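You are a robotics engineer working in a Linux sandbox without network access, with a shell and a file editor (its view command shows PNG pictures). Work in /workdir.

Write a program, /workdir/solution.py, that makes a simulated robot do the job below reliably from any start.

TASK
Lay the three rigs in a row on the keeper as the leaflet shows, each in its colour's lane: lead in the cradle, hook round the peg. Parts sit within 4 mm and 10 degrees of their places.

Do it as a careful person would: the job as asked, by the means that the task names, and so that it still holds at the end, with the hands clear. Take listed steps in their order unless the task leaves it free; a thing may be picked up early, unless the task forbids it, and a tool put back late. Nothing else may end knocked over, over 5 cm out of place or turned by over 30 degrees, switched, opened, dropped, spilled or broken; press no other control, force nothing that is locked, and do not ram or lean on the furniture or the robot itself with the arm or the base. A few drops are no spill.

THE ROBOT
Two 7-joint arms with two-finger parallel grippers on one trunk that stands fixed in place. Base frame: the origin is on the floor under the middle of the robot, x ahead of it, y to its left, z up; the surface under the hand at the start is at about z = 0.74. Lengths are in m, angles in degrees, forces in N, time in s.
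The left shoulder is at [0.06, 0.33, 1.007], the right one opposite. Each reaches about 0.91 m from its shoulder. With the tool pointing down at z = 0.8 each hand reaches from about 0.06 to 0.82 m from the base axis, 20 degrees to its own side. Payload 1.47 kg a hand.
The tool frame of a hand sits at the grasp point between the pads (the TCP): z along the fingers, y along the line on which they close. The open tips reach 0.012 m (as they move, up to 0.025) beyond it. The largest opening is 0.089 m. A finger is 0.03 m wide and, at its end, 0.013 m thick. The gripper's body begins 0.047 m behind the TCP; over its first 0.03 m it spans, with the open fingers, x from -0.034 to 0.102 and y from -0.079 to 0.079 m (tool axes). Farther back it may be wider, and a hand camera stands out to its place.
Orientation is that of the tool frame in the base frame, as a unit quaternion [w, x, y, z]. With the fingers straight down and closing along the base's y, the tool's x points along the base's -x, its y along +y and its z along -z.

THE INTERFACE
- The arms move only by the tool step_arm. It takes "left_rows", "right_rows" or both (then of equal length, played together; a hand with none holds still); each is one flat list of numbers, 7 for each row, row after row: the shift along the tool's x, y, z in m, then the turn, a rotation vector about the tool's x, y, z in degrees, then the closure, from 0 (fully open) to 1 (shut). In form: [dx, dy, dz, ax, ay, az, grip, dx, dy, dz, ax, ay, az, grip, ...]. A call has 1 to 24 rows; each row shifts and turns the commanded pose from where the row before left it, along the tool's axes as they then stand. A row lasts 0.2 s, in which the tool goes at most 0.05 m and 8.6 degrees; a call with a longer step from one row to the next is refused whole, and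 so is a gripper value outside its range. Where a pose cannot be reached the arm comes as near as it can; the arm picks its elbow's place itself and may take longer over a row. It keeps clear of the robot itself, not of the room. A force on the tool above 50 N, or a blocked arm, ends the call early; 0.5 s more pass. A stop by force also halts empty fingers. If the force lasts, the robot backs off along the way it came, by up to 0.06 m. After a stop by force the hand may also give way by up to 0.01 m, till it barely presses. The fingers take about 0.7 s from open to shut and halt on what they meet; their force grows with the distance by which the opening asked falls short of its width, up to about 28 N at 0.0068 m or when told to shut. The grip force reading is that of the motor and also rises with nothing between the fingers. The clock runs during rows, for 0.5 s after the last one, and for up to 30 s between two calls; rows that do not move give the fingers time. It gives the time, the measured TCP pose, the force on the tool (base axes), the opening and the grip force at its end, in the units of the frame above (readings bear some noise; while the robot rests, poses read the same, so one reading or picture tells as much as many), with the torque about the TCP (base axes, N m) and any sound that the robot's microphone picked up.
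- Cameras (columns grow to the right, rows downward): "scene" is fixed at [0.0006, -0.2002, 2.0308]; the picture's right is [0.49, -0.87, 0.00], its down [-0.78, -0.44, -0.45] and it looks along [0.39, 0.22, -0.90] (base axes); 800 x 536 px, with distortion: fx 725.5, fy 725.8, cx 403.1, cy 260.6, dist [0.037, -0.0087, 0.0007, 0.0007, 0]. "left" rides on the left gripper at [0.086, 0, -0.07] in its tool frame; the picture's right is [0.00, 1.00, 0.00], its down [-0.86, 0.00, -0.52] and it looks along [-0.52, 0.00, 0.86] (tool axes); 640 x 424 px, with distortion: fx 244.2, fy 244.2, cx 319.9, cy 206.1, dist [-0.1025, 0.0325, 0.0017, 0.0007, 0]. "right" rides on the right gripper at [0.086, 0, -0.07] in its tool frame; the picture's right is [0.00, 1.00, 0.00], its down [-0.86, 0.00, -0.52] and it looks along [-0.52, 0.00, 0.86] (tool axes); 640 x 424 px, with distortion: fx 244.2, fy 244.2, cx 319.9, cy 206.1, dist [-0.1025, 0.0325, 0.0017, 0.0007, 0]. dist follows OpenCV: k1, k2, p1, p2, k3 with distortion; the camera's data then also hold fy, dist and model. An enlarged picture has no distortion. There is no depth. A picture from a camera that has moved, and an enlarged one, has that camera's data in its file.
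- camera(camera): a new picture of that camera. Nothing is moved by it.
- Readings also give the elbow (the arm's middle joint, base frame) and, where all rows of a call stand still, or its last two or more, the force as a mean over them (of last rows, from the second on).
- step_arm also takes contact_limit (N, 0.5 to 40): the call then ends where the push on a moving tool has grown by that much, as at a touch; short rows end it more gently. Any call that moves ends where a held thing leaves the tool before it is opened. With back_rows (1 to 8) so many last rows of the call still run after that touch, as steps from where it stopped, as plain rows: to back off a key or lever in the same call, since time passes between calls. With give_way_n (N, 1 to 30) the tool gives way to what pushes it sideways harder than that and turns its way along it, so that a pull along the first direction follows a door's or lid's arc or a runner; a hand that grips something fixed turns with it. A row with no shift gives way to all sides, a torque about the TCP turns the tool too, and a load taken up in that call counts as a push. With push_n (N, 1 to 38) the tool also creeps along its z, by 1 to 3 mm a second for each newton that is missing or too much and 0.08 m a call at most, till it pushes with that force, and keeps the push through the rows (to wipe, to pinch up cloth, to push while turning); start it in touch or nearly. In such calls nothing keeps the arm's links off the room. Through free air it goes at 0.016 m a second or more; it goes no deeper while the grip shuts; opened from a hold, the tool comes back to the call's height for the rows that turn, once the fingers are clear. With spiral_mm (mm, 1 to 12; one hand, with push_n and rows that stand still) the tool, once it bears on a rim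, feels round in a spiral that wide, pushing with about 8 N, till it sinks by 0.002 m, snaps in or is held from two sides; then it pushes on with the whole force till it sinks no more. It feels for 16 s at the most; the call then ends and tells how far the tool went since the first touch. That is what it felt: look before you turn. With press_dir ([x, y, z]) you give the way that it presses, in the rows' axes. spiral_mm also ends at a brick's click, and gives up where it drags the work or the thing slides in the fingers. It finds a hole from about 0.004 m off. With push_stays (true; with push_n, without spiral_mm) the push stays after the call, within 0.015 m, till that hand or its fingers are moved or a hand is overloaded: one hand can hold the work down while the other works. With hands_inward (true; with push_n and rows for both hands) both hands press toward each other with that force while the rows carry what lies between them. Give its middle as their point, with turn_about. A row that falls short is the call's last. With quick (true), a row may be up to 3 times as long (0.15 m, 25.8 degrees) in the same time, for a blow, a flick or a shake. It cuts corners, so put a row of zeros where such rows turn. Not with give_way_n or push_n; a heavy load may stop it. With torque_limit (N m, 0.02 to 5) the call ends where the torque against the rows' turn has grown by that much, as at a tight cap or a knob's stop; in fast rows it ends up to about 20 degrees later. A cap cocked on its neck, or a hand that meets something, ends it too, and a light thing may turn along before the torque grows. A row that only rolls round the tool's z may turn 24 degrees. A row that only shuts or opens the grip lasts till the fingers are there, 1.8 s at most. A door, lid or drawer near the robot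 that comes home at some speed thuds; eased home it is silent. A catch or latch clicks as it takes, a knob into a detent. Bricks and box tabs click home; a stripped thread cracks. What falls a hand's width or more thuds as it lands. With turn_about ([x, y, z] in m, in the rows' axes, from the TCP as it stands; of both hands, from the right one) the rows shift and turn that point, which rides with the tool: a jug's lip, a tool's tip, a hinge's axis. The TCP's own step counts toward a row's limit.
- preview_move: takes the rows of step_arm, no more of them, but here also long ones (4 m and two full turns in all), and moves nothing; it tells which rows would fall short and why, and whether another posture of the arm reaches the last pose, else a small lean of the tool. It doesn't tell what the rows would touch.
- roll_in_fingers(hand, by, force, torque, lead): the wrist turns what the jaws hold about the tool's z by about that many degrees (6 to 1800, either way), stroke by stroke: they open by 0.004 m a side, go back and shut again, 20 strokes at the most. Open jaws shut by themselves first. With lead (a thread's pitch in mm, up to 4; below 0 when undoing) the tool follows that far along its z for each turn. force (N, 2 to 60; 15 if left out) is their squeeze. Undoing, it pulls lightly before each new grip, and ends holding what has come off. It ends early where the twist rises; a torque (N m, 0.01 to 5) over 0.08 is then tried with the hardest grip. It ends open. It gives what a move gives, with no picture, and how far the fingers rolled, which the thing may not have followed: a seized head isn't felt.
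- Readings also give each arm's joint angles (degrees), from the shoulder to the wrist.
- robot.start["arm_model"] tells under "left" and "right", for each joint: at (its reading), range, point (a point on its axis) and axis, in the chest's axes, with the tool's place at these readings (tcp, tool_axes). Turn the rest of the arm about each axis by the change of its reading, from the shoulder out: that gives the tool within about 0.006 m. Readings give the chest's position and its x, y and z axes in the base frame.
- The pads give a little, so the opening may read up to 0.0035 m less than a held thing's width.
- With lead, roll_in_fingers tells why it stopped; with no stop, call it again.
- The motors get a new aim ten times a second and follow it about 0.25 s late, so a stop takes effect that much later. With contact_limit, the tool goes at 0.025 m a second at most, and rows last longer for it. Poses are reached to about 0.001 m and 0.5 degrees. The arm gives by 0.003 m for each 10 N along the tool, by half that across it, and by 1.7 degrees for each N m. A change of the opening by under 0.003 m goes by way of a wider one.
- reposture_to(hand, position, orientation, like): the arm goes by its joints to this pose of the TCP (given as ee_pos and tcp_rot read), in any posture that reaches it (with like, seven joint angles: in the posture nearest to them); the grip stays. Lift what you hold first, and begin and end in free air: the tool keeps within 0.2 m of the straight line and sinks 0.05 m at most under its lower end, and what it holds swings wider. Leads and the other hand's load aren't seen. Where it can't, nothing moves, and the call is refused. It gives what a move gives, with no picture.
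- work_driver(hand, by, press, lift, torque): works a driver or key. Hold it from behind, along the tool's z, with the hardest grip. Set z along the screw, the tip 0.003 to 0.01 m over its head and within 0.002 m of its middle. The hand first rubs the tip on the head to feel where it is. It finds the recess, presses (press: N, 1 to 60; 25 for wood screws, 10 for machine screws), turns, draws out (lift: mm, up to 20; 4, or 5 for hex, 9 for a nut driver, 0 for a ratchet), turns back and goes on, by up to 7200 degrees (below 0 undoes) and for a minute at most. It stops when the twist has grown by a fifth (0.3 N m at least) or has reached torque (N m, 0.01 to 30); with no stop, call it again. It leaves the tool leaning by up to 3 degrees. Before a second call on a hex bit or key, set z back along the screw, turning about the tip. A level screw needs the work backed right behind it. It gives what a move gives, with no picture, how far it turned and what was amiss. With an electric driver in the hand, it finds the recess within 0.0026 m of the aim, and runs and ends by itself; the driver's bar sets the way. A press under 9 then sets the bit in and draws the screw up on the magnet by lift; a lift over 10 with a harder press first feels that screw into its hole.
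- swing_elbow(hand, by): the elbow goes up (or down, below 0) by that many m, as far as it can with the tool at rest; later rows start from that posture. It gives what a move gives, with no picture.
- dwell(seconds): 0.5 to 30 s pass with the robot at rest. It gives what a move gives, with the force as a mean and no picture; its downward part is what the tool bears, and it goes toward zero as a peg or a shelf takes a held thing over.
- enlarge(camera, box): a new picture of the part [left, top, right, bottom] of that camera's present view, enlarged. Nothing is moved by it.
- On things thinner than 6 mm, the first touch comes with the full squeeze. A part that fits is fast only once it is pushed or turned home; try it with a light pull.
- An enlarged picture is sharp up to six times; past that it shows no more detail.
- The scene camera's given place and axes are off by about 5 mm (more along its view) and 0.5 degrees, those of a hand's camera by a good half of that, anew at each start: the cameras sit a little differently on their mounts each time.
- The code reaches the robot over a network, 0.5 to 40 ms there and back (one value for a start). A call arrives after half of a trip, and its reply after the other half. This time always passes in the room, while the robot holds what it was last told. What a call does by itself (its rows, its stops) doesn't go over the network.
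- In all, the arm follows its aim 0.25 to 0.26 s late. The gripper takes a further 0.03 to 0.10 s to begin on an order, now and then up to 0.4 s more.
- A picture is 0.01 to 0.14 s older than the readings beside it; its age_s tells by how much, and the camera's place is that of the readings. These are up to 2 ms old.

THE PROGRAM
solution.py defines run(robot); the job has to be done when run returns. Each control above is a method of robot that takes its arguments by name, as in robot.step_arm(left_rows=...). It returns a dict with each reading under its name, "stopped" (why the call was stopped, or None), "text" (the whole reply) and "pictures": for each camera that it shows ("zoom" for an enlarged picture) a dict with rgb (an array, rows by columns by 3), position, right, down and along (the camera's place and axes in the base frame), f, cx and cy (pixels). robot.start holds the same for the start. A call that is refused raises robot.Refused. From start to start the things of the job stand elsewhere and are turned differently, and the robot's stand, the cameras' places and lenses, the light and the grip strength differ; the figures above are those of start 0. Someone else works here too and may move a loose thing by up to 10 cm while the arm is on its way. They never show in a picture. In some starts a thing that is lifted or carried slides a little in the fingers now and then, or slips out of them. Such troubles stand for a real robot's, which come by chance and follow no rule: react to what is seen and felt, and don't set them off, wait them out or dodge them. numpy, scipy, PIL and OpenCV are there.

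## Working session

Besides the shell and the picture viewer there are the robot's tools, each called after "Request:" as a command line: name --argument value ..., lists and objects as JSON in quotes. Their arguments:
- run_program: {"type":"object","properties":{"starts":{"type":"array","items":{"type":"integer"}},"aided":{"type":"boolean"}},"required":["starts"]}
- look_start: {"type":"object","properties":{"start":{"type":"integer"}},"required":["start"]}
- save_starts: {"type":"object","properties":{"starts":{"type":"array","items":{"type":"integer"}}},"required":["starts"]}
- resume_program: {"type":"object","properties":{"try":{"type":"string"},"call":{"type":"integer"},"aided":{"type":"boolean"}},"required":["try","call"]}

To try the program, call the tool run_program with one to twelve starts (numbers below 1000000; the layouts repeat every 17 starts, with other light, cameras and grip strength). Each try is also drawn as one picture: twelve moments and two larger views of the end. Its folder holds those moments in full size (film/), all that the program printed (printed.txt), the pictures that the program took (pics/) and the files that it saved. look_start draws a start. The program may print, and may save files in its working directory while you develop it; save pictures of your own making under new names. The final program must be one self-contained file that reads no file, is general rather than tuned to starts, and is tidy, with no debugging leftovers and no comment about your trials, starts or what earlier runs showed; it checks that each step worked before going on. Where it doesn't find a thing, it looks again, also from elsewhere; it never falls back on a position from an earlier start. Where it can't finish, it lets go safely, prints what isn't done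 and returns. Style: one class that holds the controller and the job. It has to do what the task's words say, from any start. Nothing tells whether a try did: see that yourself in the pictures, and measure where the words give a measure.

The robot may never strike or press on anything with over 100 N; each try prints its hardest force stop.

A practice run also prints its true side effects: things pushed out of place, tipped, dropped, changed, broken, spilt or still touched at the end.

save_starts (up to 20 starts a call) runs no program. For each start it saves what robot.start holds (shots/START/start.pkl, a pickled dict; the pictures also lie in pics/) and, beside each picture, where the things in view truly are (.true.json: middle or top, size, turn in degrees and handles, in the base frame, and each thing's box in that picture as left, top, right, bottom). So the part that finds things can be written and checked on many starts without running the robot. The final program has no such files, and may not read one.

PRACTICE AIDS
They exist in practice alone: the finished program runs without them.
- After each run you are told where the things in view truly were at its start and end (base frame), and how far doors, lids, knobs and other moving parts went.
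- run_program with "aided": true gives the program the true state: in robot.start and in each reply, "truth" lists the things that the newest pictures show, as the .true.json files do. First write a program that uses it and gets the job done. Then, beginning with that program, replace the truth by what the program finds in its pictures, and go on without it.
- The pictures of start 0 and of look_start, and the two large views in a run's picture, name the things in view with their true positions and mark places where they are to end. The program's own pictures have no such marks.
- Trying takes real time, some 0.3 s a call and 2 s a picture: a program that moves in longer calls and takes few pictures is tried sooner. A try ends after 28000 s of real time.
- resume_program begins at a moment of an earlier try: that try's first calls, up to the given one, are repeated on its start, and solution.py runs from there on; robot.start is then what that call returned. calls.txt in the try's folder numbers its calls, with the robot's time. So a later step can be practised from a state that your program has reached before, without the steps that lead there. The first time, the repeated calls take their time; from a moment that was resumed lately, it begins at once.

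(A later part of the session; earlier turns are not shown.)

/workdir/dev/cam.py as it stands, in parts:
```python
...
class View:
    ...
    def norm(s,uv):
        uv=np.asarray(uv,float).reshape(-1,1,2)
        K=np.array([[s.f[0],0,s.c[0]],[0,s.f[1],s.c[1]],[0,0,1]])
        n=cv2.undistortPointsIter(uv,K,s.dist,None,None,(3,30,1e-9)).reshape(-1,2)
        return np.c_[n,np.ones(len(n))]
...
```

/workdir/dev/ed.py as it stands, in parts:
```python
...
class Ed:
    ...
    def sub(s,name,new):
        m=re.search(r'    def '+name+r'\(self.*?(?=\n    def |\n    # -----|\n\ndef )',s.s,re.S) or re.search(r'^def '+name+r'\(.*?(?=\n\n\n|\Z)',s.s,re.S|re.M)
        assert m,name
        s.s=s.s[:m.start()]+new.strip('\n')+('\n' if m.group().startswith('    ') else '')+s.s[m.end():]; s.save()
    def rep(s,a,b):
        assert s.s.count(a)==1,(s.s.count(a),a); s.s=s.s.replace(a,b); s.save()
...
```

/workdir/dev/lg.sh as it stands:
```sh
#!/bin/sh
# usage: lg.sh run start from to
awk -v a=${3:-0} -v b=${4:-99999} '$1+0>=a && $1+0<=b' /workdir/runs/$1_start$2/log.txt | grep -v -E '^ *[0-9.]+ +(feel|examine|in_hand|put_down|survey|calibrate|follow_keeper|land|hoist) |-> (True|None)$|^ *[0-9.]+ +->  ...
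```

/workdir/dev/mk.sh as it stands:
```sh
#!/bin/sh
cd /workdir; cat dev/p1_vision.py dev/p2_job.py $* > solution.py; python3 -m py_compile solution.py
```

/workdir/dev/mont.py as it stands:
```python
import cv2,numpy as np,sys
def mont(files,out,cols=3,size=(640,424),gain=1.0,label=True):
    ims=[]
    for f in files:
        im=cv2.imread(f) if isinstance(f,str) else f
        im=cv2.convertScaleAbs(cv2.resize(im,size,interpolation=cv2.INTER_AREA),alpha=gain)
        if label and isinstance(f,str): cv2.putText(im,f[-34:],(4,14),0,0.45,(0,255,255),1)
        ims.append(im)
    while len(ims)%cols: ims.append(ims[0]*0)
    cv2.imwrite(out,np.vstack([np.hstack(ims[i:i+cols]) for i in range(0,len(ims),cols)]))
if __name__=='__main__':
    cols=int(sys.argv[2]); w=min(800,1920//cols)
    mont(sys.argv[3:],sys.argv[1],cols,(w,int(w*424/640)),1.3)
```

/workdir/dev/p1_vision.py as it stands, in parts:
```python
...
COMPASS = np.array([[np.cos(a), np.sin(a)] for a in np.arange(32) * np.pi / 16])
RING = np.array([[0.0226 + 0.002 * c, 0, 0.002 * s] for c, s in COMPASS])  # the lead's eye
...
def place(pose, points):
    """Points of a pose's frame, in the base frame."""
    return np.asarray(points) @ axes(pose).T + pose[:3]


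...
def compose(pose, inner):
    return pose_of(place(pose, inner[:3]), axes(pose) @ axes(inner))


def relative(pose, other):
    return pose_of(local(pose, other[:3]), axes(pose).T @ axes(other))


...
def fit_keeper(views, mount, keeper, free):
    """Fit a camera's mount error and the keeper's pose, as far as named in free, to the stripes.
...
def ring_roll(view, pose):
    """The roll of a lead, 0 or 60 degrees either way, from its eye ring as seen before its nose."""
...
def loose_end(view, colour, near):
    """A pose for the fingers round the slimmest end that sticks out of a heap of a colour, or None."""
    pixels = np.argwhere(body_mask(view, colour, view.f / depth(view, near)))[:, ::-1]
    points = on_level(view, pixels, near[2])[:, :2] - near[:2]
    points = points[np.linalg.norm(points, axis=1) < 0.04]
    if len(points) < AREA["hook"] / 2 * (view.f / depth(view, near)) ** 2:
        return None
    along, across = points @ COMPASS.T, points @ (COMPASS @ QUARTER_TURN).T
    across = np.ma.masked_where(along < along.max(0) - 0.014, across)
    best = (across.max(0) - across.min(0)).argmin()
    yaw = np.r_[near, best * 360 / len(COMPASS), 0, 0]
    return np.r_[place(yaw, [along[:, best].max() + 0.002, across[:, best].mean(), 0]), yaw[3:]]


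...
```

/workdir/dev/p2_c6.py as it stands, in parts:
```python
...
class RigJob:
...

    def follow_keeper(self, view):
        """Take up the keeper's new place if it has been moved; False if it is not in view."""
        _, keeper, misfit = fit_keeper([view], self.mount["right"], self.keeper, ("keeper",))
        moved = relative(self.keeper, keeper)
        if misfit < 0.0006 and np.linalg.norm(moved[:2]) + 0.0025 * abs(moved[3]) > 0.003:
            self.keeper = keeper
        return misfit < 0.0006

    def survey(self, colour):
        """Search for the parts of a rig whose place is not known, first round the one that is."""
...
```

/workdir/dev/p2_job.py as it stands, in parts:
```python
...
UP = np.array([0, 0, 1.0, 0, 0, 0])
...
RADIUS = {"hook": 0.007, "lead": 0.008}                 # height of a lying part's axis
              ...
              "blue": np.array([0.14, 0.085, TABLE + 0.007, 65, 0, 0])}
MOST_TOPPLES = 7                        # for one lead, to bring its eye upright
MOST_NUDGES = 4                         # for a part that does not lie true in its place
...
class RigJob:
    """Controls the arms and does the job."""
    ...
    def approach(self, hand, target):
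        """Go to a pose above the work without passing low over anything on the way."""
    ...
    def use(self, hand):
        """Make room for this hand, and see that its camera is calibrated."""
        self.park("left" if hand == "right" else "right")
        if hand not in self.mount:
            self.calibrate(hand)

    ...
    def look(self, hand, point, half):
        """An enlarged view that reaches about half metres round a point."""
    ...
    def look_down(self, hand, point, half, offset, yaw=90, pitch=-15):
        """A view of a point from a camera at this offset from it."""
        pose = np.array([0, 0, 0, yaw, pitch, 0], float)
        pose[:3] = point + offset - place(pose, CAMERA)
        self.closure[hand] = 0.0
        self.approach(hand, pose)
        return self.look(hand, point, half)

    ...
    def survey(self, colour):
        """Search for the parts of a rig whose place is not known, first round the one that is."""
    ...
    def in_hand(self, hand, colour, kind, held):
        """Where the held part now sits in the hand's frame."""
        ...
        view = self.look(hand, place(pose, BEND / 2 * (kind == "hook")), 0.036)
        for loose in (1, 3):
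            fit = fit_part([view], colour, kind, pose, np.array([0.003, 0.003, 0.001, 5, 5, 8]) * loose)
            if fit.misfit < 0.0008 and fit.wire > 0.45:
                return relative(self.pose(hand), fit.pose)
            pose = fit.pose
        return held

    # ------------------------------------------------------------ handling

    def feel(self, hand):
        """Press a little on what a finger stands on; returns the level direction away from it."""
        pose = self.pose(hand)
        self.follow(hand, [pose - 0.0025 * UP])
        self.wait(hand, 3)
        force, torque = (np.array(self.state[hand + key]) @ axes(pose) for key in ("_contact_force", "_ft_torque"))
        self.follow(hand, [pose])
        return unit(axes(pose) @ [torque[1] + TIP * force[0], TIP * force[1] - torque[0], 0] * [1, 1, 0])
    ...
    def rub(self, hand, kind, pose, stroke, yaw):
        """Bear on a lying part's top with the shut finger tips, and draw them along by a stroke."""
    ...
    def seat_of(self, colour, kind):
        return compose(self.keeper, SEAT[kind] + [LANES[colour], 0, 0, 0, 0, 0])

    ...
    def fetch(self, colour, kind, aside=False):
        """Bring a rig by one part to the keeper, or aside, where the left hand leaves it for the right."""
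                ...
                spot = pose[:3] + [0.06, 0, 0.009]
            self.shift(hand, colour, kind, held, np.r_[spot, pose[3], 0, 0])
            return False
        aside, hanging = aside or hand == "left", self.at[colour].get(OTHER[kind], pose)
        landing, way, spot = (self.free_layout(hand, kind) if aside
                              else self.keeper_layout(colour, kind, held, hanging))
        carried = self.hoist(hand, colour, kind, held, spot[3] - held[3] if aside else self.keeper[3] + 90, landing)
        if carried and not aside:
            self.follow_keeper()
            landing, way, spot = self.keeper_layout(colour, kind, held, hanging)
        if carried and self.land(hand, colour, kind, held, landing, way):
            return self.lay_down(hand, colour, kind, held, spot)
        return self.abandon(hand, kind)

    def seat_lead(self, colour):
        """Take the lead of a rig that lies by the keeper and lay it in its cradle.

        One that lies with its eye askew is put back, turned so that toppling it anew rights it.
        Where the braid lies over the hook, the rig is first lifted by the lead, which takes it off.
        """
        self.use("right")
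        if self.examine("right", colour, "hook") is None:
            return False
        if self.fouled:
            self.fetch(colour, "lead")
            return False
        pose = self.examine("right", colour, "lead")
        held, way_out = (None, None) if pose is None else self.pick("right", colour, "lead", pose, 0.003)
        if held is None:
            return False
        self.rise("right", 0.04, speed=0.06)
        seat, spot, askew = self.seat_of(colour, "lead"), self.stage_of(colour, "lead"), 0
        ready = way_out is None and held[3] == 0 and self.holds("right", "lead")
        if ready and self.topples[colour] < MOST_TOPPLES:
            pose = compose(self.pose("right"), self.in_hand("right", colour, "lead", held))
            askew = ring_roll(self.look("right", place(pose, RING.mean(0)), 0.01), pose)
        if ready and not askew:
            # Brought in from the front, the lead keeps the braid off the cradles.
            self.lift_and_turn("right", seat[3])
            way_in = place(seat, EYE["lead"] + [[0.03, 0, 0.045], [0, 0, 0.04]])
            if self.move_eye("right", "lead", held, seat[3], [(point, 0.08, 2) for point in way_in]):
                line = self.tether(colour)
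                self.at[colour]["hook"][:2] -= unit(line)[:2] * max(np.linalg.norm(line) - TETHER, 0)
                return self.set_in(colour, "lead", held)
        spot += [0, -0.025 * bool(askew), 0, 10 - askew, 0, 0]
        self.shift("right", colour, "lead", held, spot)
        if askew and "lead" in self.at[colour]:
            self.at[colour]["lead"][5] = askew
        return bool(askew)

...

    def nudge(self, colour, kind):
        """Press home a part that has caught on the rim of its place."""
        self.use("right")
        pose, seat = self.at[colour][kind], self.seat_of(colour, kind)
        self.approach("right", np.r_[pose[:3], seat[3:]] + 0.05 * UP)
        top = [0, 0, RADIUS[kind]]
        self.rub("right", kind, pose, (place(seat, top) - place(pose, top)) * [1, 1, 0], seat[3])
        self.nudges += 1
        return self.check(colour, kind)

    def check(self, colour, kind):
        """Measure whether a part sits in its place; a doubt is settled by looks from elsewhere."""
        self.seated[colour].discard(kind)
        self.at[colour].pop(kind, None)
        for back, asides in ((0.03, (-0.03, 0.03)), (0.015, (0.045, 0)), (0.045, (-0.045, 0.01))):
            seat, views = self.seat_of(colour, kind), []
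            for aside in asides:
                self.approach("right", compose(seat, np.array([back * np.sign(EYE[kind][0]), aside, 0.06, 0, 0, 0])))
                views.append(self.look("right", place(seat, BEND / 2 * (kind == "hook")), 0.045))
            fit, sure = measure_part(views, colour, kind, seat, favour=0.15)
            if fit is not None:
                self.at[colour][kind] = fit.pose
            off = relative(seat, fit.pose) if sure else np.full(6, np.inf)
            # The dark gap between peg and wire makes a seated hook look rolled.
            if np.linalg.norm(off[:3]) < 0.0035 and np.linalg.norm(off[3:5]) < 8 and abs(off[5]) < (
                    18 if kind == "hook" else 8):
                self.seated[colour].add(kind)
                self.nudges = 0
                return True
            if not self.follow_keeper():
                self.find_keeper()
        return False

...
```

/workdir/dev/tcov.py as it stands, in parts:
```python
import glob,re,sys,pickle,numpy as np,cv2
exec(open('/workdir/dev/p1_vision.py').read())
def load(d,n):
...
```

```bash
cd /workdir; cat dev/ed.py; cat dev/p3_debug.py; cat dev/all.sh; cat dev/sm.py
```

```text
import re
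class Ed:
    def __init__(s,f='/workdir/dev/p2_job.py'): s.f=f; s.s=open(f).read()
    def sub(s,name,new):
        m=re.search(r'    def '+name+r'\(self.*?(?=\n    def |\n    # -----|\n\ndef )',s.s,re.S) or re.search(r'^def '+name+r'\(.*?(?=\n\n\n|\Z)',s.s,re.S|re.M)
        assert m,name
        s.s=s.s[:m.start()]+new.strip('\n')+('\n' if m.group().startswith('    ') else '')+s.s[m.end():]; s.save()
    def rep(s,a,b):
        assert s.s.count(a)==1,(s.s.count(a),a); s.s=s.s.replace(a,b); s.save()
    def save(s): open(s.f,'w').write(s.s)


# ================= development only =================
import functools, pickle, time as _time, traceback
np.set_printoptions(precision=4, suppress=True, linewidth=200)
CAP = 2400
_log = open("log.txt", "w"); _job = None; _depth = [0]; _truth = {}; _n = [0]
def _p(*a): print(f"{_job.state['clock']:6.1f}", " " * _depth[0], *a, file=_log, flush=True)
def _f(x):
    if isinstance(x, np.ndarray) and x.shape == (6,): return "[%.4f %.4f %.4f %.1f %.1f %.1f]" % tuple(x)
    if isinstance(x, SimpleNamespace) and hasattr(x, "misfit"): return f"{_f(x.pose)} m{x.misfit*1000:.2f} w{x.wire:.2f}" + (f" e{x.eye:.2f}" if hasattr(x, "eye") else "")
    if isinstance(x, tuple): return " ".join(_f(y) for y in x)
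    if isinstance(x, (str, float, int, bool, type(None))): return str(x)
    if isinstance(x, np.ndarray) and x.size in (2, 3): return str(x)
    return "."
def _tr(colour, kind):
    t = _truth.get(colour + (" beaded hook" if kind == "hook" else " lead weight"))
    if not t: return ""
    a = np.radians(t["yaw"]); c = np.array(t["centre"])
    if kind == "hook": c = c + 0.0122 * np.array([np.cos(a), np.sin(a), 0]) - 0.0092 * np.array([-np.sin(a), np.cos(a), 0]) * np.cos(np.radians(t["tilt"]))
    return f"TRUE {c.round(4)} {wrap(t['yaw'] + 180):.0f} t{t['tilt']}"
def _wrap(name):
    fn = getattr(RigJob, name)
    def w(self, *a, **k):
        _p(name, *[_f(x) for x in a]); _depth[0] += 1
        try: r = fn(self, *a, **k)
        finally: _depth[0] -= 1
        _p(" ->", _f(r) if name != "survey" else {k: _f(v) for k, v in self.at[a[0]].items()}); return r
    setattr(RigJob, name, w)
for _m in "draw_back tease drag feel calibrate survey examine in_hand pick put_down hoist land fetch seat_hook set_in check shift rub nudge roll_over seat_lead abandon follow_keeper".split():
    if hasattr(RigJob, _m): _wrap(_m)
_look = RigJob.look
def _look2(self, hand, point, half):
    if self.state['clock'] > CAP: raise TimeoutError
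    v = _look(self, hand, point, half); _n[0] += 1; v.n = _n[0]
    t = _rep[0].get("truth") or []; t = t["things"] if isinstance(t, dict) else t
    _truth.update({x["name"]: x for x in t})
    pickle.dump((_rep[0]["pictures"]["zoom"], self.mount.get(hand), self.keeper, t, self.pose(hand)), open(f"v{v.n:03d}.pkl", "wb"))
    return v
RigJob.look = _look2
_fit = fit_part
def fit_part(views, colour, kind, pose, *a):
    r = _fit(views, colour, kind, pose, *a)
    if depth(views[0], pose[:3]) < 0.3:
        _p("fit", [v.n for v in views], colour, kind, _f(r), _tr(colour, kind))
        for v in views:
            im = v.rgb[..., ::-1].copy()
            cv2.polylines(im, [cv2.convexHull(np.clip(project(v, place(r.pose, BODY[kind])), -5000, 5000).round().astype(np.int32))], True, (255, 0, 255), 1)
            for u in np.clip(project(v, place(r.pose, WIRE)), -5000, 5000) if kind == "hook" else []: cv2.circle(im, tuple(int(x) for x in u.round()), 2, (0, 255, 0), -1)
            cv2.imwrite(f"v{v.n:03d}.jpg", im)
    return r
_fk = fit_keeper
def fit_keeper(views, *a):
    r = _fk(views, *a); _p("keeper", views[-1].n, _f(r[1]), (r[0][:3] * 1000).round(1), np.degrees(r[0][3:]).round(2), f"{r[2]*1000:.2f}", _truth.get("rig keeper", {}).get("centre")); return r
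for _m in ("follow", "reposture"):
    def _mk(fn, name):
        def w(self, hand, path, *a, **k):
            r = fn(self, hand, path, *a, **k); end = np.atleast_2d(path)[-1]; d = self.pose(hand) - end
            q = self.state[hand + "_joint angles"]
            if self.state["stopped"] or (name == "follow" and np.linalg.norm(d[:3]) > 0.003) or abs(q[2]) > 50 or (hand == "right" and self.crowding(hand, [self.pose(hand)], q[2]) > 0.062):
                _p(name, hand, str(self.state["stopped"]).split(": ")[-1][:22], _f(self.pose(hand)), "off", (d[:3] * 1000).round(1), "F", self.state[hand + "_contact_force"], "w", self.state[hand + "_width"], "J3", q[2], "cr %.3f" % self.crowding(hand, [self.pose(hand)], q[2]))
            return r
        return w
    setattr(RigJob, _m, _mk(getattr(RigJob, _m), _m))
_rep = [None]
class _Spy:
    def __init__(s, r): s._r = r
    def __getattr__(s, n): return getattr(s._r, n)
    def enlarge(s, **k): _rep[0] = s._r.enlarge(**k); return _rep[0]
def run(robot):
    global _job
    _job = RigJob(_Spy(robot))
    try: TEST(_job) if "TEST" in globals() else _job.run()
    except Exception: _p(traceback.format_exc()); print("EXCEPTION")
    print("t", _job.state["clock"], "pics", _n[0], {c: sorted(s) for c, s in _job.seated.items()})
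_rr = ring_roll
def ring_roll(view, pose):
    r = _rr(view, pose); _p("RING", view.n, r, _tr(_col[0], "lead")); return r
_col = [None]; _lay = RigJob.lay
def _lay2(self, colour): _col[0] = colour; return _lay(self, colour)
RigJob.lay = _lay2
for _m in ("keeper_layout", "free_layout"):
    def _mk2(fn, name):
        def w(self, *a):
            r = fn(self, *a); _p("layout", name[:4], _f(a), "way %.0f" % np.degrees(np.arctan2(r[1][1], r[1][0])), r[0].round(3), _f(r[2])); return r
        return w
    setattr(RigJob, _m, _mk2(getattr(RigJob, _m), _m))
_ly = meets_braid
_ub = is_fouled
def is_fouled(view, kind, hook):
    r = _ub(view, kind, hook)
    if r: _p("FOUL" if kind == "hook" else "ACROSS", view.n)
    return r
def meets_braid(view, braid, hook):
    r = _ly(view, braid, hook); _p("ON", view.n, "hook" if r else "[]")
    im = view.rgb[..., ::-1].copy(); im[braid[:, 1], braid[:, 0]] = (255, 0, 255)
    for u in project(view, place(hook, WIRE)): cv2.circle(im, tuple(int(x) for x in u.round()), 1, (0, 255, 0), -1)
    cv2.imwrite(f"v{view.n:03d}.jpg", im); return r
#!/bin/sh
for d in $(ls -d /workdir/runs/$1_start* | sed 's/.*_start//' | sort -n); do python3 /workdir/dev/sm.py $1 $d; done
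# compact story of a run: python3 dev/sm.py 017 7 [from to]
import sys,re
L=open(f'/workdir/runs/{sys.argv[1]}_start{sys.argv[2]}/log.txt').read().split('\n')
a,b=(float(sys.argv[3]),float(sys.argv[4])) if len(sys.argv)>3 else (0,1e9)
out=[];stack=[];pic=''
for l in L:
    m=re.match(r' *([\d.]+) +(\S+) ?(.*)',l)
    if not m:
        if 'Error' in l: out.append(l.strip())
        continue
    t,w,r=float(m[1]),m[2],m[3]
    def o(s):
        if a<=t<=b: out.append(s)
    if w=='fit': pic=re.match(r'\[([^]]*)\]',r)[1].split(', ')[-1]; last=r; continue
    if w=='->':
        n,args=stack.pop()
        if n=='examine' and r=='None': o(f'EXAM-NONE(v{pic})')
        if n=='pick' and r.startswith('None'): o(f'MISS(v{pic})')
        elif n=='pick' and not r.endswith(' None'): o(f'SIDE(v{pic})')
        if n=='check':
            tr=last.split('TRUE')[-1].split() if 'TRUE' in last else []
            o(('ok' if r=='True' else f'BAD(v{pic})')+(f'[{tr[-2]} {tr[-1]}]' if tr else ''))
        if n in('hoist','land','follow_keeper') and r=='False': o(n.upper()+'-FAIL')
        if n=='survey' and r.count('[')<2: o('ONLY('+','.join(re.findall("'(hook|lead)'",r))+')')
        continue
    if w in('follow','travel','reposture'):
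        if 'held thing' in r: o('DROP' if 'DROP' in r else 'SLIP')
        elif 'None' not in r.split('[')[0] and 'the force on the tool' not in r: o('STOP:'+r.split('[')[0][6:].strip())
        elif 'None' in r.split('[')[0]:
            off=[abs(float(x)) for x in re.search(r'off \[([^]]*)\]',r)[1].split()]
            if max(off)>8: o(f'SHORT{max(off):.0f}')
        F=[abs(float(x)) for x in re.search(r'F \[([^]]*)\]',r)[1].split(',')]
        if max(F)>12: o(f'F{max(F):.0f}')
        continue
    if w=='RING': x=r.split(); o(f'ring{x[1]}'+(f'/{x[-1]}' if len(x)>2 else '')); continue
    if w=='layout':
        if r.startswith('free'): o('aside')
        continue
    if w=='ON':
        if '[]' not in r: o('ON:'+r.replace(' ',''))
        continue
    if w=='keeper': continue
    if w=='FOUL': o(f'FOUL(v{r})'); continue
    if w in 'draw_back tease drag feel calibrate survey examine in_hand pick put_down hoist land fetch seat_hook set_in check shift rub nudge roll_over seat_lead abandon follow_keeper'.split():
        stack.append((w,r))
        if w in('fetch','seat_hook','seat_lead','survey','nudge'): x=r.split(); o(f'|{t:.0f} {w.replace("seat_","")}:{x[0][0]}'+(x[1][0] if len(x)>1 else ''))
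        elif w in('draw_back','shift','roll_over','abandon','drag','tease') or (w=='rub' and stack[-2][0]=='pick'): o(w)
        elif w=='calibrate': o('cal-'+r)
        elif w=='hoist' and r.startswith('left'): o('LEFT')
print(sys.argv[2]+':',' '.join(out),f'END {t:.0f}')
```

```bash
cd /workdir; cat > /tmp/e1.py <<'EOF'
import sys; sys.path.insert(0,'/workdir/dev')
from ed import Ed
e=Ed()
e.sub('follow_keeper','''
    def follow_keeper(self, view):
        """Take up the keeper's new place if it has been moved; False if it is not in this view from above."""
        _, keeper, misfit = fit_keeper([view], self.mount["right"], self.keeper, ("keeper",))
        moved = relative(self.keeper, keeper)
        if misfit < 0.0006 and np.linalg.norm(moved[:2]) + 0.0025 * abs(moved[3]) > 0.003:
            self.keeper = keeper
        return misfit < 0.0006
''')
e.rep('''            self.follow_keeper()
            landing''','''            self.follow_keeper(self.look(hand, self.keeper[:3], 0.19))
            landing''')
e.rep('''            if not self.follow_keeper():
''','''            if not self.follow_keeper(self.look_down("right", self.keeper[:3], 0.15, (0, 0.03, 0.34), 90, -26)):
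''')
e.rep('''    # ------------------------------------------------------------ handling
''','''    def eye_roll(self, pose):
        """How far a lead right before the right hand's camera is rolled from having its eye upright."""
        return ring_roll(self.look("right", place(pose, RING.mean(0)), 0.01), pose)

    # ------------------------------------------------------------ handling
''')
e.rep('''            pose = compose(self.pose("right"), self.in_hand("right", colour, "lead", held))
            askew = ring_roll(self.look("right", place(pose, RING.mean(0)), 0.01), pose)
''','''            askew = self.eye_roll(compose(self.pose("right"), self.in_hand("right", colour, "lead", held)))
''')
e.rep('''        if self.fouled:
            self.fetch(colour, "lead")
            return False
''','''        if self.fouled:
            del self.at[colour]["lead"]
            self.survey(colour)
            if "lead" in self.at[colour]:
                self.fetch(colour, "lead")
            return False
''')
e.rep('''            self.at[colour]["lead"][5] = askew
''','''            # A rig gives some of its twist back as it falls, so the aim is taken wide, by turns more so.
            self.at[colour]["lead"][5] = askew * (1.5, 1.25)[self.topples[colour] % 2]
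''')
e.sub('nudge','''
    def nudge(self, colour, kind):
        """Press home a part that has caught on the rim of its place; a lead may roll onto another face."""
        self.use("right")
        pose, seat = self.at[colour][kind], self.seat_of(colour, kind)
        self.approach("right", np.r_[pose[:3], seat[3:]] + 0.05 * UP)
        top = [0, 0, RADIUS[kind]]
        self.rub("right", kind, pose, (place(seat, top) - place(pose, top)) * [1, 1, 0], seat[3])
        self.nudges += 1
        if self.check(colour, kind) and self.seated[colour] == {"lead"} and self.topples[colour] < MOST_TOPPLES:
            self.approach("right", seat + 0.025 * UP)
            self.at[colour]["lead"][5] = self.eye_roll(self.at[colour]["lead"])
            if self.at[colour]["lead"][5]:
                self.seated[colour] = set()
        return kind in self.seated[colour]
''')
e.rep('MOST_TOPPLES = 7                        #','MOST_TOPPLES = 12                       #')
v=Ed('/workdir/dev/p1_vision.py')
v.rep('''    yaw = np.r_[near, best * 360 / len(COMPASS), 0, 0]
    return np.r_[place(yaw, [along[:, best].max() + 0.002, across[:, best].mean(), 0]), yaw[3:]]''','''    frame = np.r_[near, best * 360 / len(COMPASS), 0, 0]
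    return np.r_[place(frame, [along[:, best].max() + 0.002, across[:, best].mean(), 0]), frame[3:]]''')
EOF
python3 /tmp/e1.py; grep -n "MOST_STEPS\|MOST_TOPPLES" dev/p2_job.py; python3 dev/sm.py 032 58; python3 dev/sm.py 032 68
```

```text
41:MOST_TOPPLES = 12                       # for one lead, to bring its eye upright
43:MOST_STEPS = 30                         # for one rig
702:        if ready and self.topples[colour] < MOST_TOPPLES:
787:        if self.check(colour, kind) and self.seated[colour] == {"lead"} and self.topples[colour] < MOST_TOPPLES:
882:        for _ in range(MOST_STEPS):
58: cal-right |26 survey:r |38 fetch:rh |96 lead:r ring60/t120 shift |139 fetch:rh |194 lead:r ring60/t120 shift |231 fetch:rh |288 lead:r ring0/t180 SLIP shift |326 survey:r |334 lead:r ring60/t59 shift |381 fetch:rh |439 lead:r ring0/t0 ok[90 t0] |487 hook:r ok[90 t0] ok[90 t0] |541 survey:y |556 fetch:yh |619 lead:y ring-60/t60 shift |657 fetch:yh |714 lead:y ring0/t0 ok[90 t0] |762 hook:y ok[88 t0] ok[89 t0] |819 survey:b |834 fetch:bh |893 lead:b ring-60/t60 shift |934 fetch:bh |990 lead:b ring60/t120 shift |1030 fetch:bh |1103 lead:b ring60/t120 shift |1151 fetch:bh FOUL(v126) |1215 lead:b FOUL(v129) |1220 fetch:bl EXAM-NONE(v129) |1230 survey:b |1242 fetch:bh FOUL(v135) |1300 lead:b FOUL(v138) |1304 fetch:bl EXAM-NONE(v138) |1316 survey:b |1325 fetch:bh |1385 lead:b ring-60/t60 shift |1426 fetch:bh |1485 lead:b ok[89 t0] |1530 hook:b ok[89 t0] ok[89 t0] ok[90 t0] ok[90 t0] ok[89 t0] ok[88 t0] ok[89 t0] ok[89 t0] END 1639
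68: cal-right |25 survey:r |37 fetch:rh |97 lead:r ring60/t120 shift |138 fetch:rh |192 lead:r ring0/t180 ok[90 t180] |238 hook:r ok[91 t0] ok[90 t180] |290 survey:y |304 fetch:yh |368 lead:y ring60/t120 shift |410 fetch:yh |465 lead:y ring0/t180 ok[88 t180] |513 hook:y ok[91 t0] ok[88 t180] |572 survey:b |587 fetch:bh |648 lead:b ring0/t178 BAD(v89)[90 t138] |710 nudge:bl ok[90 t120] |728 hook:b ok[92 t0] ok[90 t120] ok[90 t180] ok[91 t0] ok[88 t180] ok[91 t0] ok[90 t120] ok[92 t0] END 840
```

```bash
cd /workdir; sed -i 's/^MOST_STEPS = 30 /MOST_STEPS = 40 /' dev/p2_job.py; cat > dev/p9_ring.py <<'EOF'

# harness: seat leads whatever their roll, read the ring in the cradle; take an askew one out again once
MOST_TOPPLES = 0
_si = RigJob.set_in
_once = set()
def _si2(self, colour, kind, held):
    r = _si(self, colour, kind, held)
    if r and kind == "lead" and colour not in _once:
        _once.add(colour)
        globals()["MOST_TOPPLES"] = 12
        r = self.nudge(colour, kind)
        if r: globals()["MOST_TOPPLES"] = 0
    elif r and kind == "lead":
        globals()["MOST_TOPPLES"] = 0
    return r
RigJob.set_in = _si2
EOF
dev/mk.sh dev/p3_debug.py dev/p9_ring.py
```

```text
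(no output)
```

Request:
run_program --starts '[68,58,50,23]' --aided true

```text
start 68: the program ran to its end; ended at 966 s after 707 calls; force stops 0; side effects: none; picture: runs/033_start68/film.png
truly, at the start (base frame, m): red beaded hook middle [0.518, 0.141, 0.754], turned 152.0 degrees; red lead weight middle [0.601, 0.083, 0.757], turned 146.0 degrees; yellow beaded hook middle [0.383, 0.306, 0.745], turned 51.0 degrees; yellow lead weight middle [0.532, 0.302, 0.748], turned 0.0 degrees; blue beaded hook middle [0.408, 0.132, 0.754], turned 141.0 degrees; blue lead weight middle [0.456, 0.036, 0.757], turned 64.0 degrees; yellow rig braid middle [0.472, 0.315, 0.741]; blue rig braid middle [0.45, 0.097, 0.75]; red rig braid middle [0.557, 0.108, 0.75]; rig keeper middle [0.51, -0.28, 0.753], turned -90.0 degrees; rig parts board middle [0.52, 0.075, 0.747], turned -90.0 degrees
truly, at the end (base frame, m): red beaded hook middle [0.457, -0.164, 0.759], turned -89.0 degrees; red lead weight middle [0.447, -0.397, 0.76], turned -90.0 degrees; yellow beaded hook middle [0.512, -0.164, 0.759], turned -91.0 degrees; yellow lead weight middle [0.503, -0.397, 0.76], turned -89.0 degrees; blue beaded hook middle [0.567, -0.164, 0.759], turned -90.0 degrees; blue lead weight middle [0.558, -0.397, 0.76], turned -91.0 degrees
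t 965.7 pics 120 {'red': ['hook', 'lead'], 'yellow': ['hook', 'lead'], 'blue': ['hook', 'lead']}

start 58: the program ran to its end; ended at 1610 s after 1228 calls; force stops 0; side effects: none; picture: runs/033_start58/film.png
truly, at the start (base frame, m): red beaded hook middle [0.541, 0.171, 0.754], turned -140.0 degrees; red lead weight middle [0.596, 0.085, 0.757], turned -20.0 degrees; yellow beaded hook middle [0.342, 0.203, 0.745], turned 134.0 degrees; yellow lead weight middle [0.439, 0.095, 0.757], turned -145.0 degrees; blue beaded hook middle [0.464, 0.178, 0.754], turned -36.0 degrees; blue lead weight middle [0.46, 0.04, 0.757], turned -151.0 degrees; yellow rig braid middle [0.385, 0.159, 0.745]; blue rig braid middle [0.51, 0.097, 0.75]; red rig braid middle [0.558, 0.11, 0.75]; rig parts board middle [0.539, 0.097, 0.747], turned -91.0 degrees; rig keeper middle [0.51, -0.28, 0.753], turned -90.0 degrees
truly, at the end (base frame, m): red beaded hook middle [0.457, -0.164, 0.759], turned -90.0 degrees; red lead weight middle [0.448, -0.397, 0.76], turned -90.0 degrees; yellow beaded hook middle [0.512, -0.164, 0.761], turned -89.0 degrees; yellow lead weight middle [0.503, -0.398, 0.76], turned -89.0 degrees; blue beaded hook middle [0.567, -0.164, 0.759], turned -90.0 degrees; blue lead weight middle [0.557, -0.397, 0.76], turned -90.0 degrees
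t 1609.8 pics 221 {'red': ['hook', 'lead'], 'yellow': ['hook', 'lead'], 'blue': ['hook', 'lead']}

start 50: the program ran to its end; ended at 864 s after 663 calls; force stops 0; side effects: none; picture: runs/033_start50/film.png
truly, at the start (base frame, m): red beaded hook middle [0.381, 0.148, 0.754], turned 153.0 degrees; red lead weight middle [0.448, 0.037, 0.757], turned -93.0 degrees; yellow beaded hook middle [0.398, 0.21, 0.75], turned 120.0 degrees; yellow lead weight middle [0.503, 0.062, 0.753], turned -27.0 degrees; blue beaded hook middle [0.261, 0.09, 0.754], turned 121.0 degrees; blue lead weight middle [0.31, -0.012, 0.757], turned 156.0 degrees; rig parts board middle [0.351, 0.023, 0.747], turned -91.0 degrees; yellow rig braid middle [0.428, 0.154, 0.748]; blue rig braid middle [0.314, 0.066, 0.75]; red rig braid middle [0.396, 0.094, 0.75]; rig keeper middle [0.36, -0.33, 0.753], turned -90.0 degrees; rig leaflet middle [0.731, -0.232, 0.873], turned -99.0 degrees
truly, at the end (base frame, m): red beaded hook middle [0.308, -0.214, 0.759], turned -90.0 degrees; red lead weight middle [0.298, -0.446, 0.76], turned -92.0 degrees; yellow beaded hook middle [0.363, -0.215, 0.759], turned -91.0 degrees; yellow lead weight middle [0.354, -0.447, 0.76], turned -90.0 degrees; blue beaded hook middle [0.418, -0.214, 0.759], turned -92.0 degrees; blue lead weight middle [0.409, -0.447, 0.76], turned -90.0 degrees
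t 864.2 pics 117 {'red': ['hook', 'lead'], 'yellow': ['hook', 'lead'], 'blue': ['hook', 'lead']}

start 23: the program ran to its end; ended at 902 s after 664 calls; force stops 0; side effects: none; picture: runs/033_start23/film.png
truly, at the start (base frame, m): red beaded hook middle [0.601, 0.012, 0.745], turned 130.0 degrees; red lead weight middle [0.559, 0.135, 0.748], turned 29.0 degrees; yellow beaded hook middle [0.269, 0.207, 0.756], turned -86.0 degrees; yellow lead weight middle [0.285, 0.093, 0.758], turned 11.0 degrees; blue beaded hook middle [0.385, 0.104, 0.754], turned 151.0 degrees; blue lead weight middle [0.306, 0.041, 0.757], turned -64.0 degrees; rig keeper middle [0.36, -0.28, 0.753], turned -90.0 degrees; blue rig braid middle [0.36, 0.078, 0.75]; rig parts board middle [0.357, 0.096, 0.747], turned -93.0 degrees; yellow rig braid middle [0.273, 0.109, 0.75]; red rig braid middle [0.568, 0.075, 0.742]; rig leaflet middle [0.747, -0.112, 0.873], turned -95.0 degrees
truly, at the end (base frame, m): red beaded hook middle [0.307, -0.165, 0.759], turned -91.0 degrees; red lead weight middle [0.298, -0.398, 0.76], turned -90.0 degrees; yellow beaded hook middle [0.362, -0.164, 0.759], turned -91.0 degrees; yellow lead weight middle [0.354, -0.397, 0.76], turned -90.0 degrees; blue beaded hook middle [0.418, -0.164, 0.759], turned -90.0 degrees; blue lead weight middle [0.408, -0.397, 0.76], turned -89.0 degrees
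t 902.0 pics 111 {'red': ['hook', 'lead'], 'yellow': ['hook', 'lead'], 'blue': ['hook', 'lead']}
```

```bash
cd /workdir; dev/all.sh 033; grep -h RING runs/033_start*/log.txt
```

```text
23: cal-right |27 survey:r |40 fetch:rh |103 lead:r ok[90 t120] |148 nudge:rl ok[90 t120] ring60/t120 |165 fetch:rh |224 lead:r ring0/t180 ok[90 t180] |281 hook:r ok[89 t0] ok[90 t180] |332 survey:y |347 fetch:yh |410 lead:y ok[90 t60] |463 nudge:yl ok[90 t60] ring60/t60 |479 fetch:yh |536 lead:y ring0/t0 ok[90 t0] |589 hook:y ok[89 t0] ok[90 t0] |645 survey:b |660 fetch:bh |724 lead:b ok[91 t0] |766 nudge:bl ok[91 t0] ring0/t0 |783 hook:b ok[90 t0] ok[91 t0] ok[90 t180] ok[89 t0] ok[90 t0] ok[89 t0] ok[91 t0] ok[90 t0] END 898
50: cal-right |26 survey:r |39 fetch:rh SIDE(v11) shift |70 fetch:rh |125 lead:r ok[88 t0] |167 nudge:rl ok[88 t0] ring0/t0 |183 hook:r ok[90 t0] ok[88 t0] |232 survey:y |247 fetch:yh |310 lead:y ok[90 t0] |355 nudge:yl ok[90 t0] ring0/t0 |372 hook:y ok[89 t0] ok[90 t0] |428 survey:b |443 fetch:bh |505 lead:b BAD(v73)[89 t164] |576 nudge:bl ok[90 t180] |594 hook:b SLIP abandon |624 hook:b EXAM-NONE(v80) |630 survey:b EXAM-NONE(v90) |682 hook:b |718 hook:b roll_over |734 hook:b roll_over |754 hook:b ok[88 t0] ok[90 t180] ok[88 t0] ok[90 t0] ok[90 t0] ok[89 t0] ok[90 t180] ok[88 t0] END 858
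58: cal-right |26 survey:r |39 fetch:rh |99 lead:r ok[90 t0] |146 nudge:rl ok[90 t0] ring0/t0 |164 hook:r ok[90 t0] ok[90 t0] |214 survey:y |229 fetch:yh |291 lead:y ok[90 t60] |335 nudge:yl ok[90 t60] ring-60/t60 |353 fetch:yh |414 lead:y shift SLIP |444 survey:y |454 lead:y ring60/t60 shift |493 fetch:yh |548 lead:y ring-60/t60 shift |586 fetch:yh |642 lead:y ring0/t0 ok[91 t0] |688 hook:y ok[92 t13] ok[91 t0] |744 survey:b |758 fetch:bh |817 lead:b ok[90 t120] |862 nudge:bl ok[90 t120] ring60/t120 |879 fetch:bh |936 lead:b shift SLIP |968 survey:b |980 lead:b ring0/t9 BAD(v128)[90 t20] |1062 nudge:bl BAD(v137)[90 t19] |1111 nudge:bl BAD(v146)[90 t19] |1158 nudge:bl BAD(v155)[90 t13] |1206 nudge:bl BAD(v164)[90 t10] |1254 fetch:bh |1314 lead:b SLIP shift |1346 survey:b |1355 lead:b ring0/t7 BAD(v189)[90 t13] |1435 nudge:bl ok[90 t7] ring0/t7 |1466 hook:b ok[90 t0] ok[90 t7] ok[90 t0] ok[90 t0] ok[91 t0] ok[91 t10] ok[90 t7] ok[90 t0] END 1604
68: cal-right |25 survey:r |38 fetch:rh |99 lead:r ok[89 t120] |145 nudge:rl ok[89 t120] ring60/t120 |162 fetch:rh |215 lead:r ring-60/t120 shift |251 fetch:rh |307 lead:r ring0/t180 ok[90 t180] |355 hook:r ok[91 t0] ok[90 t180] |406 survey:y |420 fetch:yh |483 lead:y ok[90 t120] |526 nudge:yl ok[90 t120] ring60/t120 |543 fetch:yh |606 lead:y ring0/t180 ok[91 t180] |655 hook:y ok[89 t0] ok[91 t180] |708 survey:b |722 fetch:bh |784 lead:b ok[89 t180] |827 nudge:bl ok[89 t180] ring0/t180 |845 hook:b ok[90 t0] ok[89 t180] ok[90 t180] ok[91 t0] ok[91 t180] ok[89 t0] ok[89 t180] ok[90 t0] END 959
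 165.0    RING 22 60 TRUE [ 0.299 -0.397  0.76 ] 90 t120
 253.1   RING 31 0 TRUE [ 0.499 -0.373  0.788] 149 t180
 479.4    RING 57 60 TRUE [ 0.353 -0.397  0.76 ] 90 t60
 563.8   RING 66 0 TRUE [ 0.499 -0.37   0.788] 150 t0
 783.4    RING 92 0 TRUE [ 0.408 -0.397  0.76 ] 91 t0
 183.3    RING 24 0 TRUE [ 0.298 -0.446  0.76 ] 88 t0
 371.7    RING 47 0 TRUE [ 0.354 -0.447  0.76 ] 90 t0
 163.6    RING 22 0 TRUE [ 0.448 -0.397  0.76 ] 90 t0
 352.6    RING 45 -60 TRUE [ 0.503 -0.397  0.76 ] 90 t60
 479.3   RING 60 60 TRUE [ 0.681 -0.346  0.787] 91 t60
 573.2   RING 69 -60 TRUE [ 0.659 -0.364  0.788] 135 t60
 665.2   RING 78 0 TRUE [ 0.667 -0.362  0.787] 88 t0
 878.9    RING 104 60 TRUE [ 0.557 -0.397  0.76 ] 90 t120
1007.6   RING 119 0 TRUE [ 0.662 -0.332  0.786] 156 t9
1384.8   RING 180 0 TRUE [ 0.672 -0.36   0.786] 102 t7
1466.2   RING 196 0 TRUE [ 0.557 -0.397  0.76 ] 90 t7
 161.7    RING 22 60 TRUE [ 0.448 -0.397  0.76 ] 89 t120
 239.2   RING 31 -60 TRUE [ 0.653 -0.368  0.787] 149 t120
 331.6   RING 40 0 TRUE [ 0.667 -0.366  0.788] 76 t180
 543.0    RING 66 60 TRUE [ 0.503 -0.398  0.76 ] 90 t120
 631.6   RING 75 0 TRUE [ 0.651 -0.37   0.79 ] 150 t180
 845.0    RING 101 0 TRUE [ 0.558 -0.397  0.76 ] 89 t180
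```

```bash
cd /workdir; W=200 dev/lg.sh 033 58 686 745; W=200 dev/lg.sh 033 58 1540 1604; cat dev/v.py
```

```text
688 fit [80, 81] yellow lead [.5043 -.3989 .7613 270.8 -0.0 -0.4] m0.22 w1.00 TRUE [ .503 -.398 0.76 ] 91 t0
688 seat_hook yellow
697 fit [82, 83] yellow hook [.6286 -.1894 .7476 41.5 16.7 42.6] m0.65 w0.28 TRUE [ .6289 -.1904 .745 ] 34 t14
697 fit [82, 83] yellow hook [.6288 -.1897 .7471 33.7 2.4 -46.4] m0.19 w0.68 TRUE [ .6289 -.1904 .745 ] 34 t14
697 fit [82, 83] yellow hook [.6289 -.1897 .7470 35.0 -1.6 16.5] m0.20 w1.00 TRUE [ .6289 -.1904 .745 ] 34 t14
697 pick right yellow hook [.6289 -.1897 .7470 35.0 -1.6 16.5] .002
704 -> [.0001 .0000 .0021 0.0 -1.0 9.4] None
718 set_in yellow hook [.0001 .0000 .0021 0.0 -1.0 9.4]
721 fit [84] yellow hook [.5045 -.1751 .7816 90.9 7.0 0.9] m0.48 w1.00 TRUE [ .5029 -.1752 0.78 ] 90 t7
724 fol touch [.5017 -.1757 .7660 89.7 5.7 -6.3] off [0.3 0.1 4.9] F [1.7, 0.1, 0.7] w .014 J3 -14.2 cr .000
728 check yellow hook
733 fit [85, 86] yellow hook [.5038 -.1756 .7596 91.5 -1.4 -9.3] m0.20 w0.91 TRUE [ .5035 -.1765 .761 ] 92 t13
733 check yellow lead
743 fit [87, 88] yellow lead [.5043 -.3998 .7601 270.8 -1.2 -0.4] m0.22 w1.00 TRUE [ .503 -.398 0.76 ] 91 t0
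1540 fit [207, 208] red lead [.4490 -.3991 .7608 270.4 -0.8 -0.2] m0.18 w1.00 TRUE [ .448 -.397 0.76 ] 90 t0
1540 check red hook
1542 fol None [.4191 -.3627 .8830 90.5 -0.0 0.2] off [ 0.8 0.1 -1. ] F [-0.9, -0.3, 0.6] w .0887 J3 -14.2 cr .070
1544 reposture right None [.4482 -.2853 .8838 90.5 -0.1 0.2] off [-0.2 -1.1 0.3] F [-1.1, -0.6, -0.8] w .0887 J3 -12.4 cr .063
1550 fit [209, 210] red hook [.4480 -.1752 .7603 89.8 -0.8 -6.3] m0.30 w0.91 TRUE [ .4478 -.1762 .759 ] 90 t0
1550 check yellow lead
1561 fit [211, 212] yellow lead [.5043 -.3992 .7610 270.8 -0.4 -1.3] m0.17 w1.00 TRUE [ .503 -.398 0.76 ] 91 t0
1561 check yellow hook
1572 fit [213, 214] yellow hook [.5039 -.1757 .7593 91.3 -0.9 -8.1] m0.18 w0.91 TRUE [ .5032 -.1764 .761 ] 91 t10
1572 check blue lead
1582 fit [215, 216] blue lead [.5579 -.3979 .7620 90.2 0.8 8.5] m0.15 w1.00 TRUE [ .557 -.397 0.76 ] 90 t7
1587 keeper 217 [.5032 -.2797 .7521 0.4 0.0 0.0] [0.8 0.2 2.9] [-0.19 0.22 -0.46] 0.19 [0.51, -0.28, .753]
1587 -> .
1593 fit [218, 219] blue lead [.5577 -.3979 .7616 90.0 1.6 7.5] m0.12 w1.00 TRUE [ .557 -.397 0.76 ] 90 t7
1593 check blue hook
1603 fit [220, 221] blue hook [.5584 -.1751 .7606 90.4 -1.2 -5.5] m0.24 w0.86 TRUE [ .5578 -.1762 .759 ] 90 t0
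import sys,os,pickle,cv2; sys.path.insert(0,'/workdir/dev')
from mont import mont
import glob
ims=[]
for a in sys.argv[1:]:
    if '_' in a or '/' in a: d=a if '/' in a else glob.glob('/workdir/runs/'+a.replace('_','_start'))[0]; tag=a; continue
    f=f'{d}/v{int(a):03d}'
    im=cv2.imread(f+'.jpg') if os.path.exists(f+'.jpg') else pickle.load(open(f+'.pkl','rb'))[0]['rgb'][...,::-1].copy()
    cv2.putText(im,f'{tag} {a}',(6,24),0,0.8,(0,255,255),2); ims.append(im)
cols=2 if len(ims)<=4 else 3 if len(ims)<=6 else 4
w={2:640,3:520,4:440}[cols]
mont(ims,'/tmp/m.png',cols,(w,w*424//640),1.25)
```

```bash
cd /workdir; python3 dev/v.py 033_58 213 214 209 210 215 216
```

```text
(no output)
```

View /tmp/m.png

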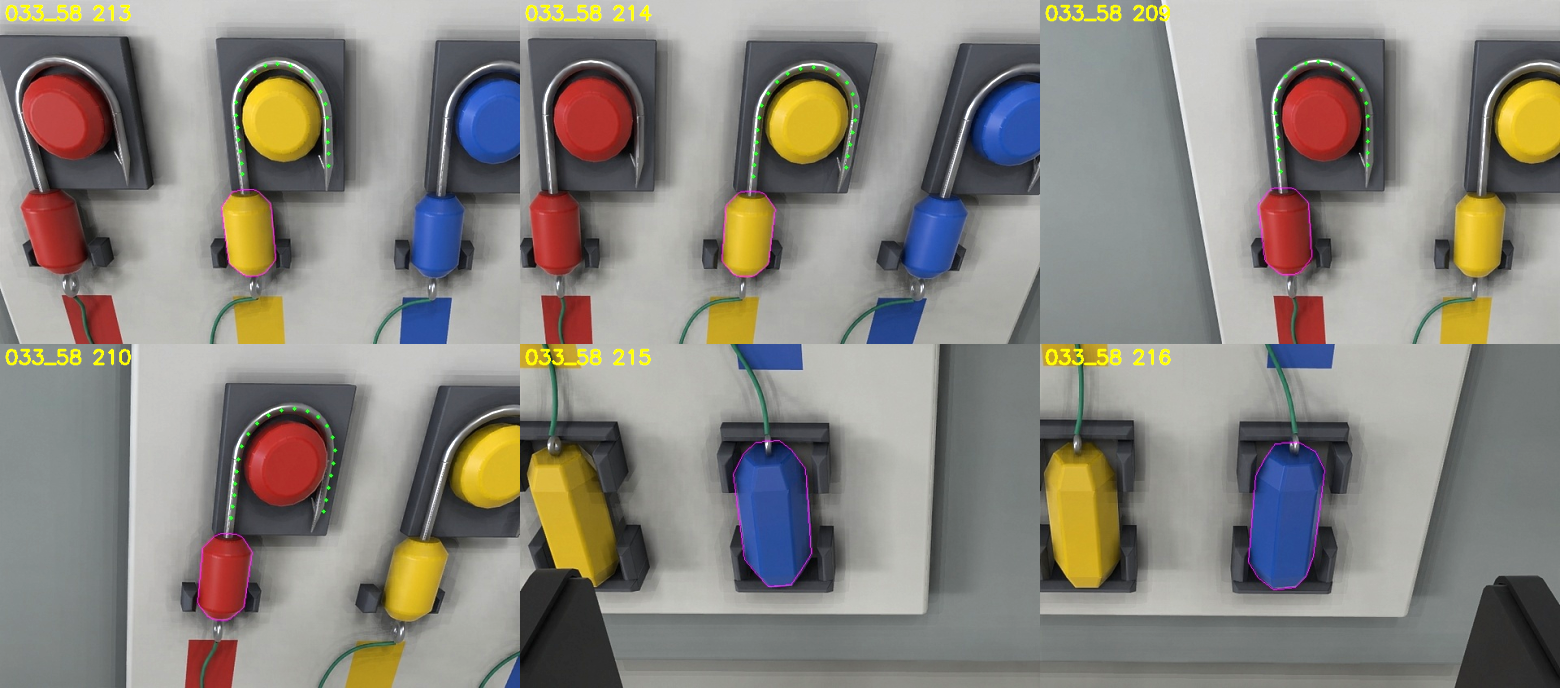

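```bash
cd /workdir; cat > /tmp/st.py <<'EOF'
import re,glob,collections
rows=[]
for f in sorted(glob.glob('/workdir/runs/0[23]*_start*/log.txt')):
    run=f.split('/')[-2]
    if int(run[:3])<24: continue
    L=open(f).read().split('\n')
    i=0
    for i,l in enumerate(L):
        m=re.match(r' *([\d.]+) +set_in (\w+) (\w+) ',l)
        if not m: continue
        touch=None;fits=[];inh=None;res=None;j=i+1;seen=False
        while j<len(L):
            x=L[j]
            if ' check ' in x: seen=True
            if 'follow' in x and not seen and 'force' in x:
                touch=float(re.search(r'off \[([^]]*)\]',x)[1].split()[-1])
            if ' fit ' in x:
                if seen: fits.append(x)
                else: inh=x
            if seen and re.match(r' *[\d.]+ +-> (True|False)',x): res='True' in x; break
            j+=1
        if not fits or 'TRUE' not in fits[-1]: continue
        p=re.search(r'\[([-\d. ]+)\] m',fits[0]); 
        t=int(fits[-1].split(' t')[-1])
        rows.append((run,m[1],m[2],m[3],touch,res,t,p[1] if p else ''))
for kind in('hook','lead'):
    R=[r for r in rows if r[3]==kind]
    print(kind,len(R),collections.Counter((r[5],min(r[6]%60,-r[6]%60) if kind=='lead' else r[6]) for r in R).most_common())
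    for r in R:
        t=min(r[6]%60,-r[6]%60) if kind=='lead' else r[6]
        if t>=3 and r[5]: print('  ',r)
import numpy as np
R=[r for r in rows if r[3]=='hook' and r[5] and r[6]<3]
print('touch', np.percentile([r[4] or -1 for r in R],[0,10,25,50,75,90,95,100]))
print('roll', np.percentile([float(r[7].split()[5]) for r in R],[0,5,10,25,50,75,90,95,100]))
EOF
python3 /tmp/st.py
```

```text
hook 125 [((True, 0), 114), ((True, 1), 3), ((False, 15), 1), ((True, 6), 1), ((True, 3), 1), ((True, 4), 1), ((False, 9), 1), ((True, 2), 1), ((False, 0), 1), ((True, 13), 1)]
   ('025_start22', '739.9', 'blue', 'hook', 1.3, True, 6, '0.4073 -0.2261 0.7596 88.5 -0.5 -7.1')
   ('027_start29', '668.7', 'yellow', 'hook', 1.4, True, 3, '0.4038 -0.1761 0.7600 90.3 -0.2 -4.5')
   ('027_start29', '926.9', 'blue', 'hook', 5.5, True, 4, '0.4588 -0.1767 0.7602 90.9 0.7 -5.8')
   ('033_start58', '718.7', 'yellow', 'hook', 4.9, True, 13, '0.5038 -0.1756 0.7596 91.5 -1.4 -9.3')
lead 135 [((True, 0), 113), ((False, 10), 4), ((True, 7), 3), ((False, 11), 2), ((False, 20), 2), ((False, 18), 2), ((True, 8), 1), ((True, 6), 1), ((True, 2), 1), ((False, 14), 1), ((False, 21), 1), ((True, 10), 1), ((True, 9), 1), ((False, 16), 1), ((False, 13), 1)]
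   ('025_start21', '342.6', 'red', 'lead', 1.2, True, 172, '0.2986 -0.4005 0.7605 90.1 0.2 -7.7')
   ('025_start21', '1067.4', 'blue', 'lead', 1.2, True, 6, '0.4068 -0.3998 0.7605 270.4 -2.2 -7.6')
   ('025_start22', '340.9', 'yellow', 'lead', 1.7, True, 7, '0.3516 -0.4487 0.7605 89.7 1.4 8.3')
   ('026_start24', '565.1', 'yellow', 'lead', 1.2, True, 7, '0.5032 -0.3985 0.7605 270.0 -0.7 5.4')
   ('032_start50', '329.1', 'yellow', 'lead', 1.5, True, 7, '0.3528 -0.4499 0.7597 269.7 -0.6 -7.7')
   ('032_start50', '515.2', 'blue', 'lead', 1.5, True, 170, '0.4098 -0.4483 0.7610 89.6 1.6 -8.3')
   ('032_start52', '439.7', 'yellow', 'lead', 1.6, True, 9, '0.5051 -0.4503 0.7609 270.1 -0.7 8.1')
touch [-1.    -0.23   1.     2.     4.325  6.86   8.1   12.6  ]
roll [-8.4   -7.715 -7.    -6.375 -5.1   -4.125 -2.9   -1.985 -0.5  ]
```

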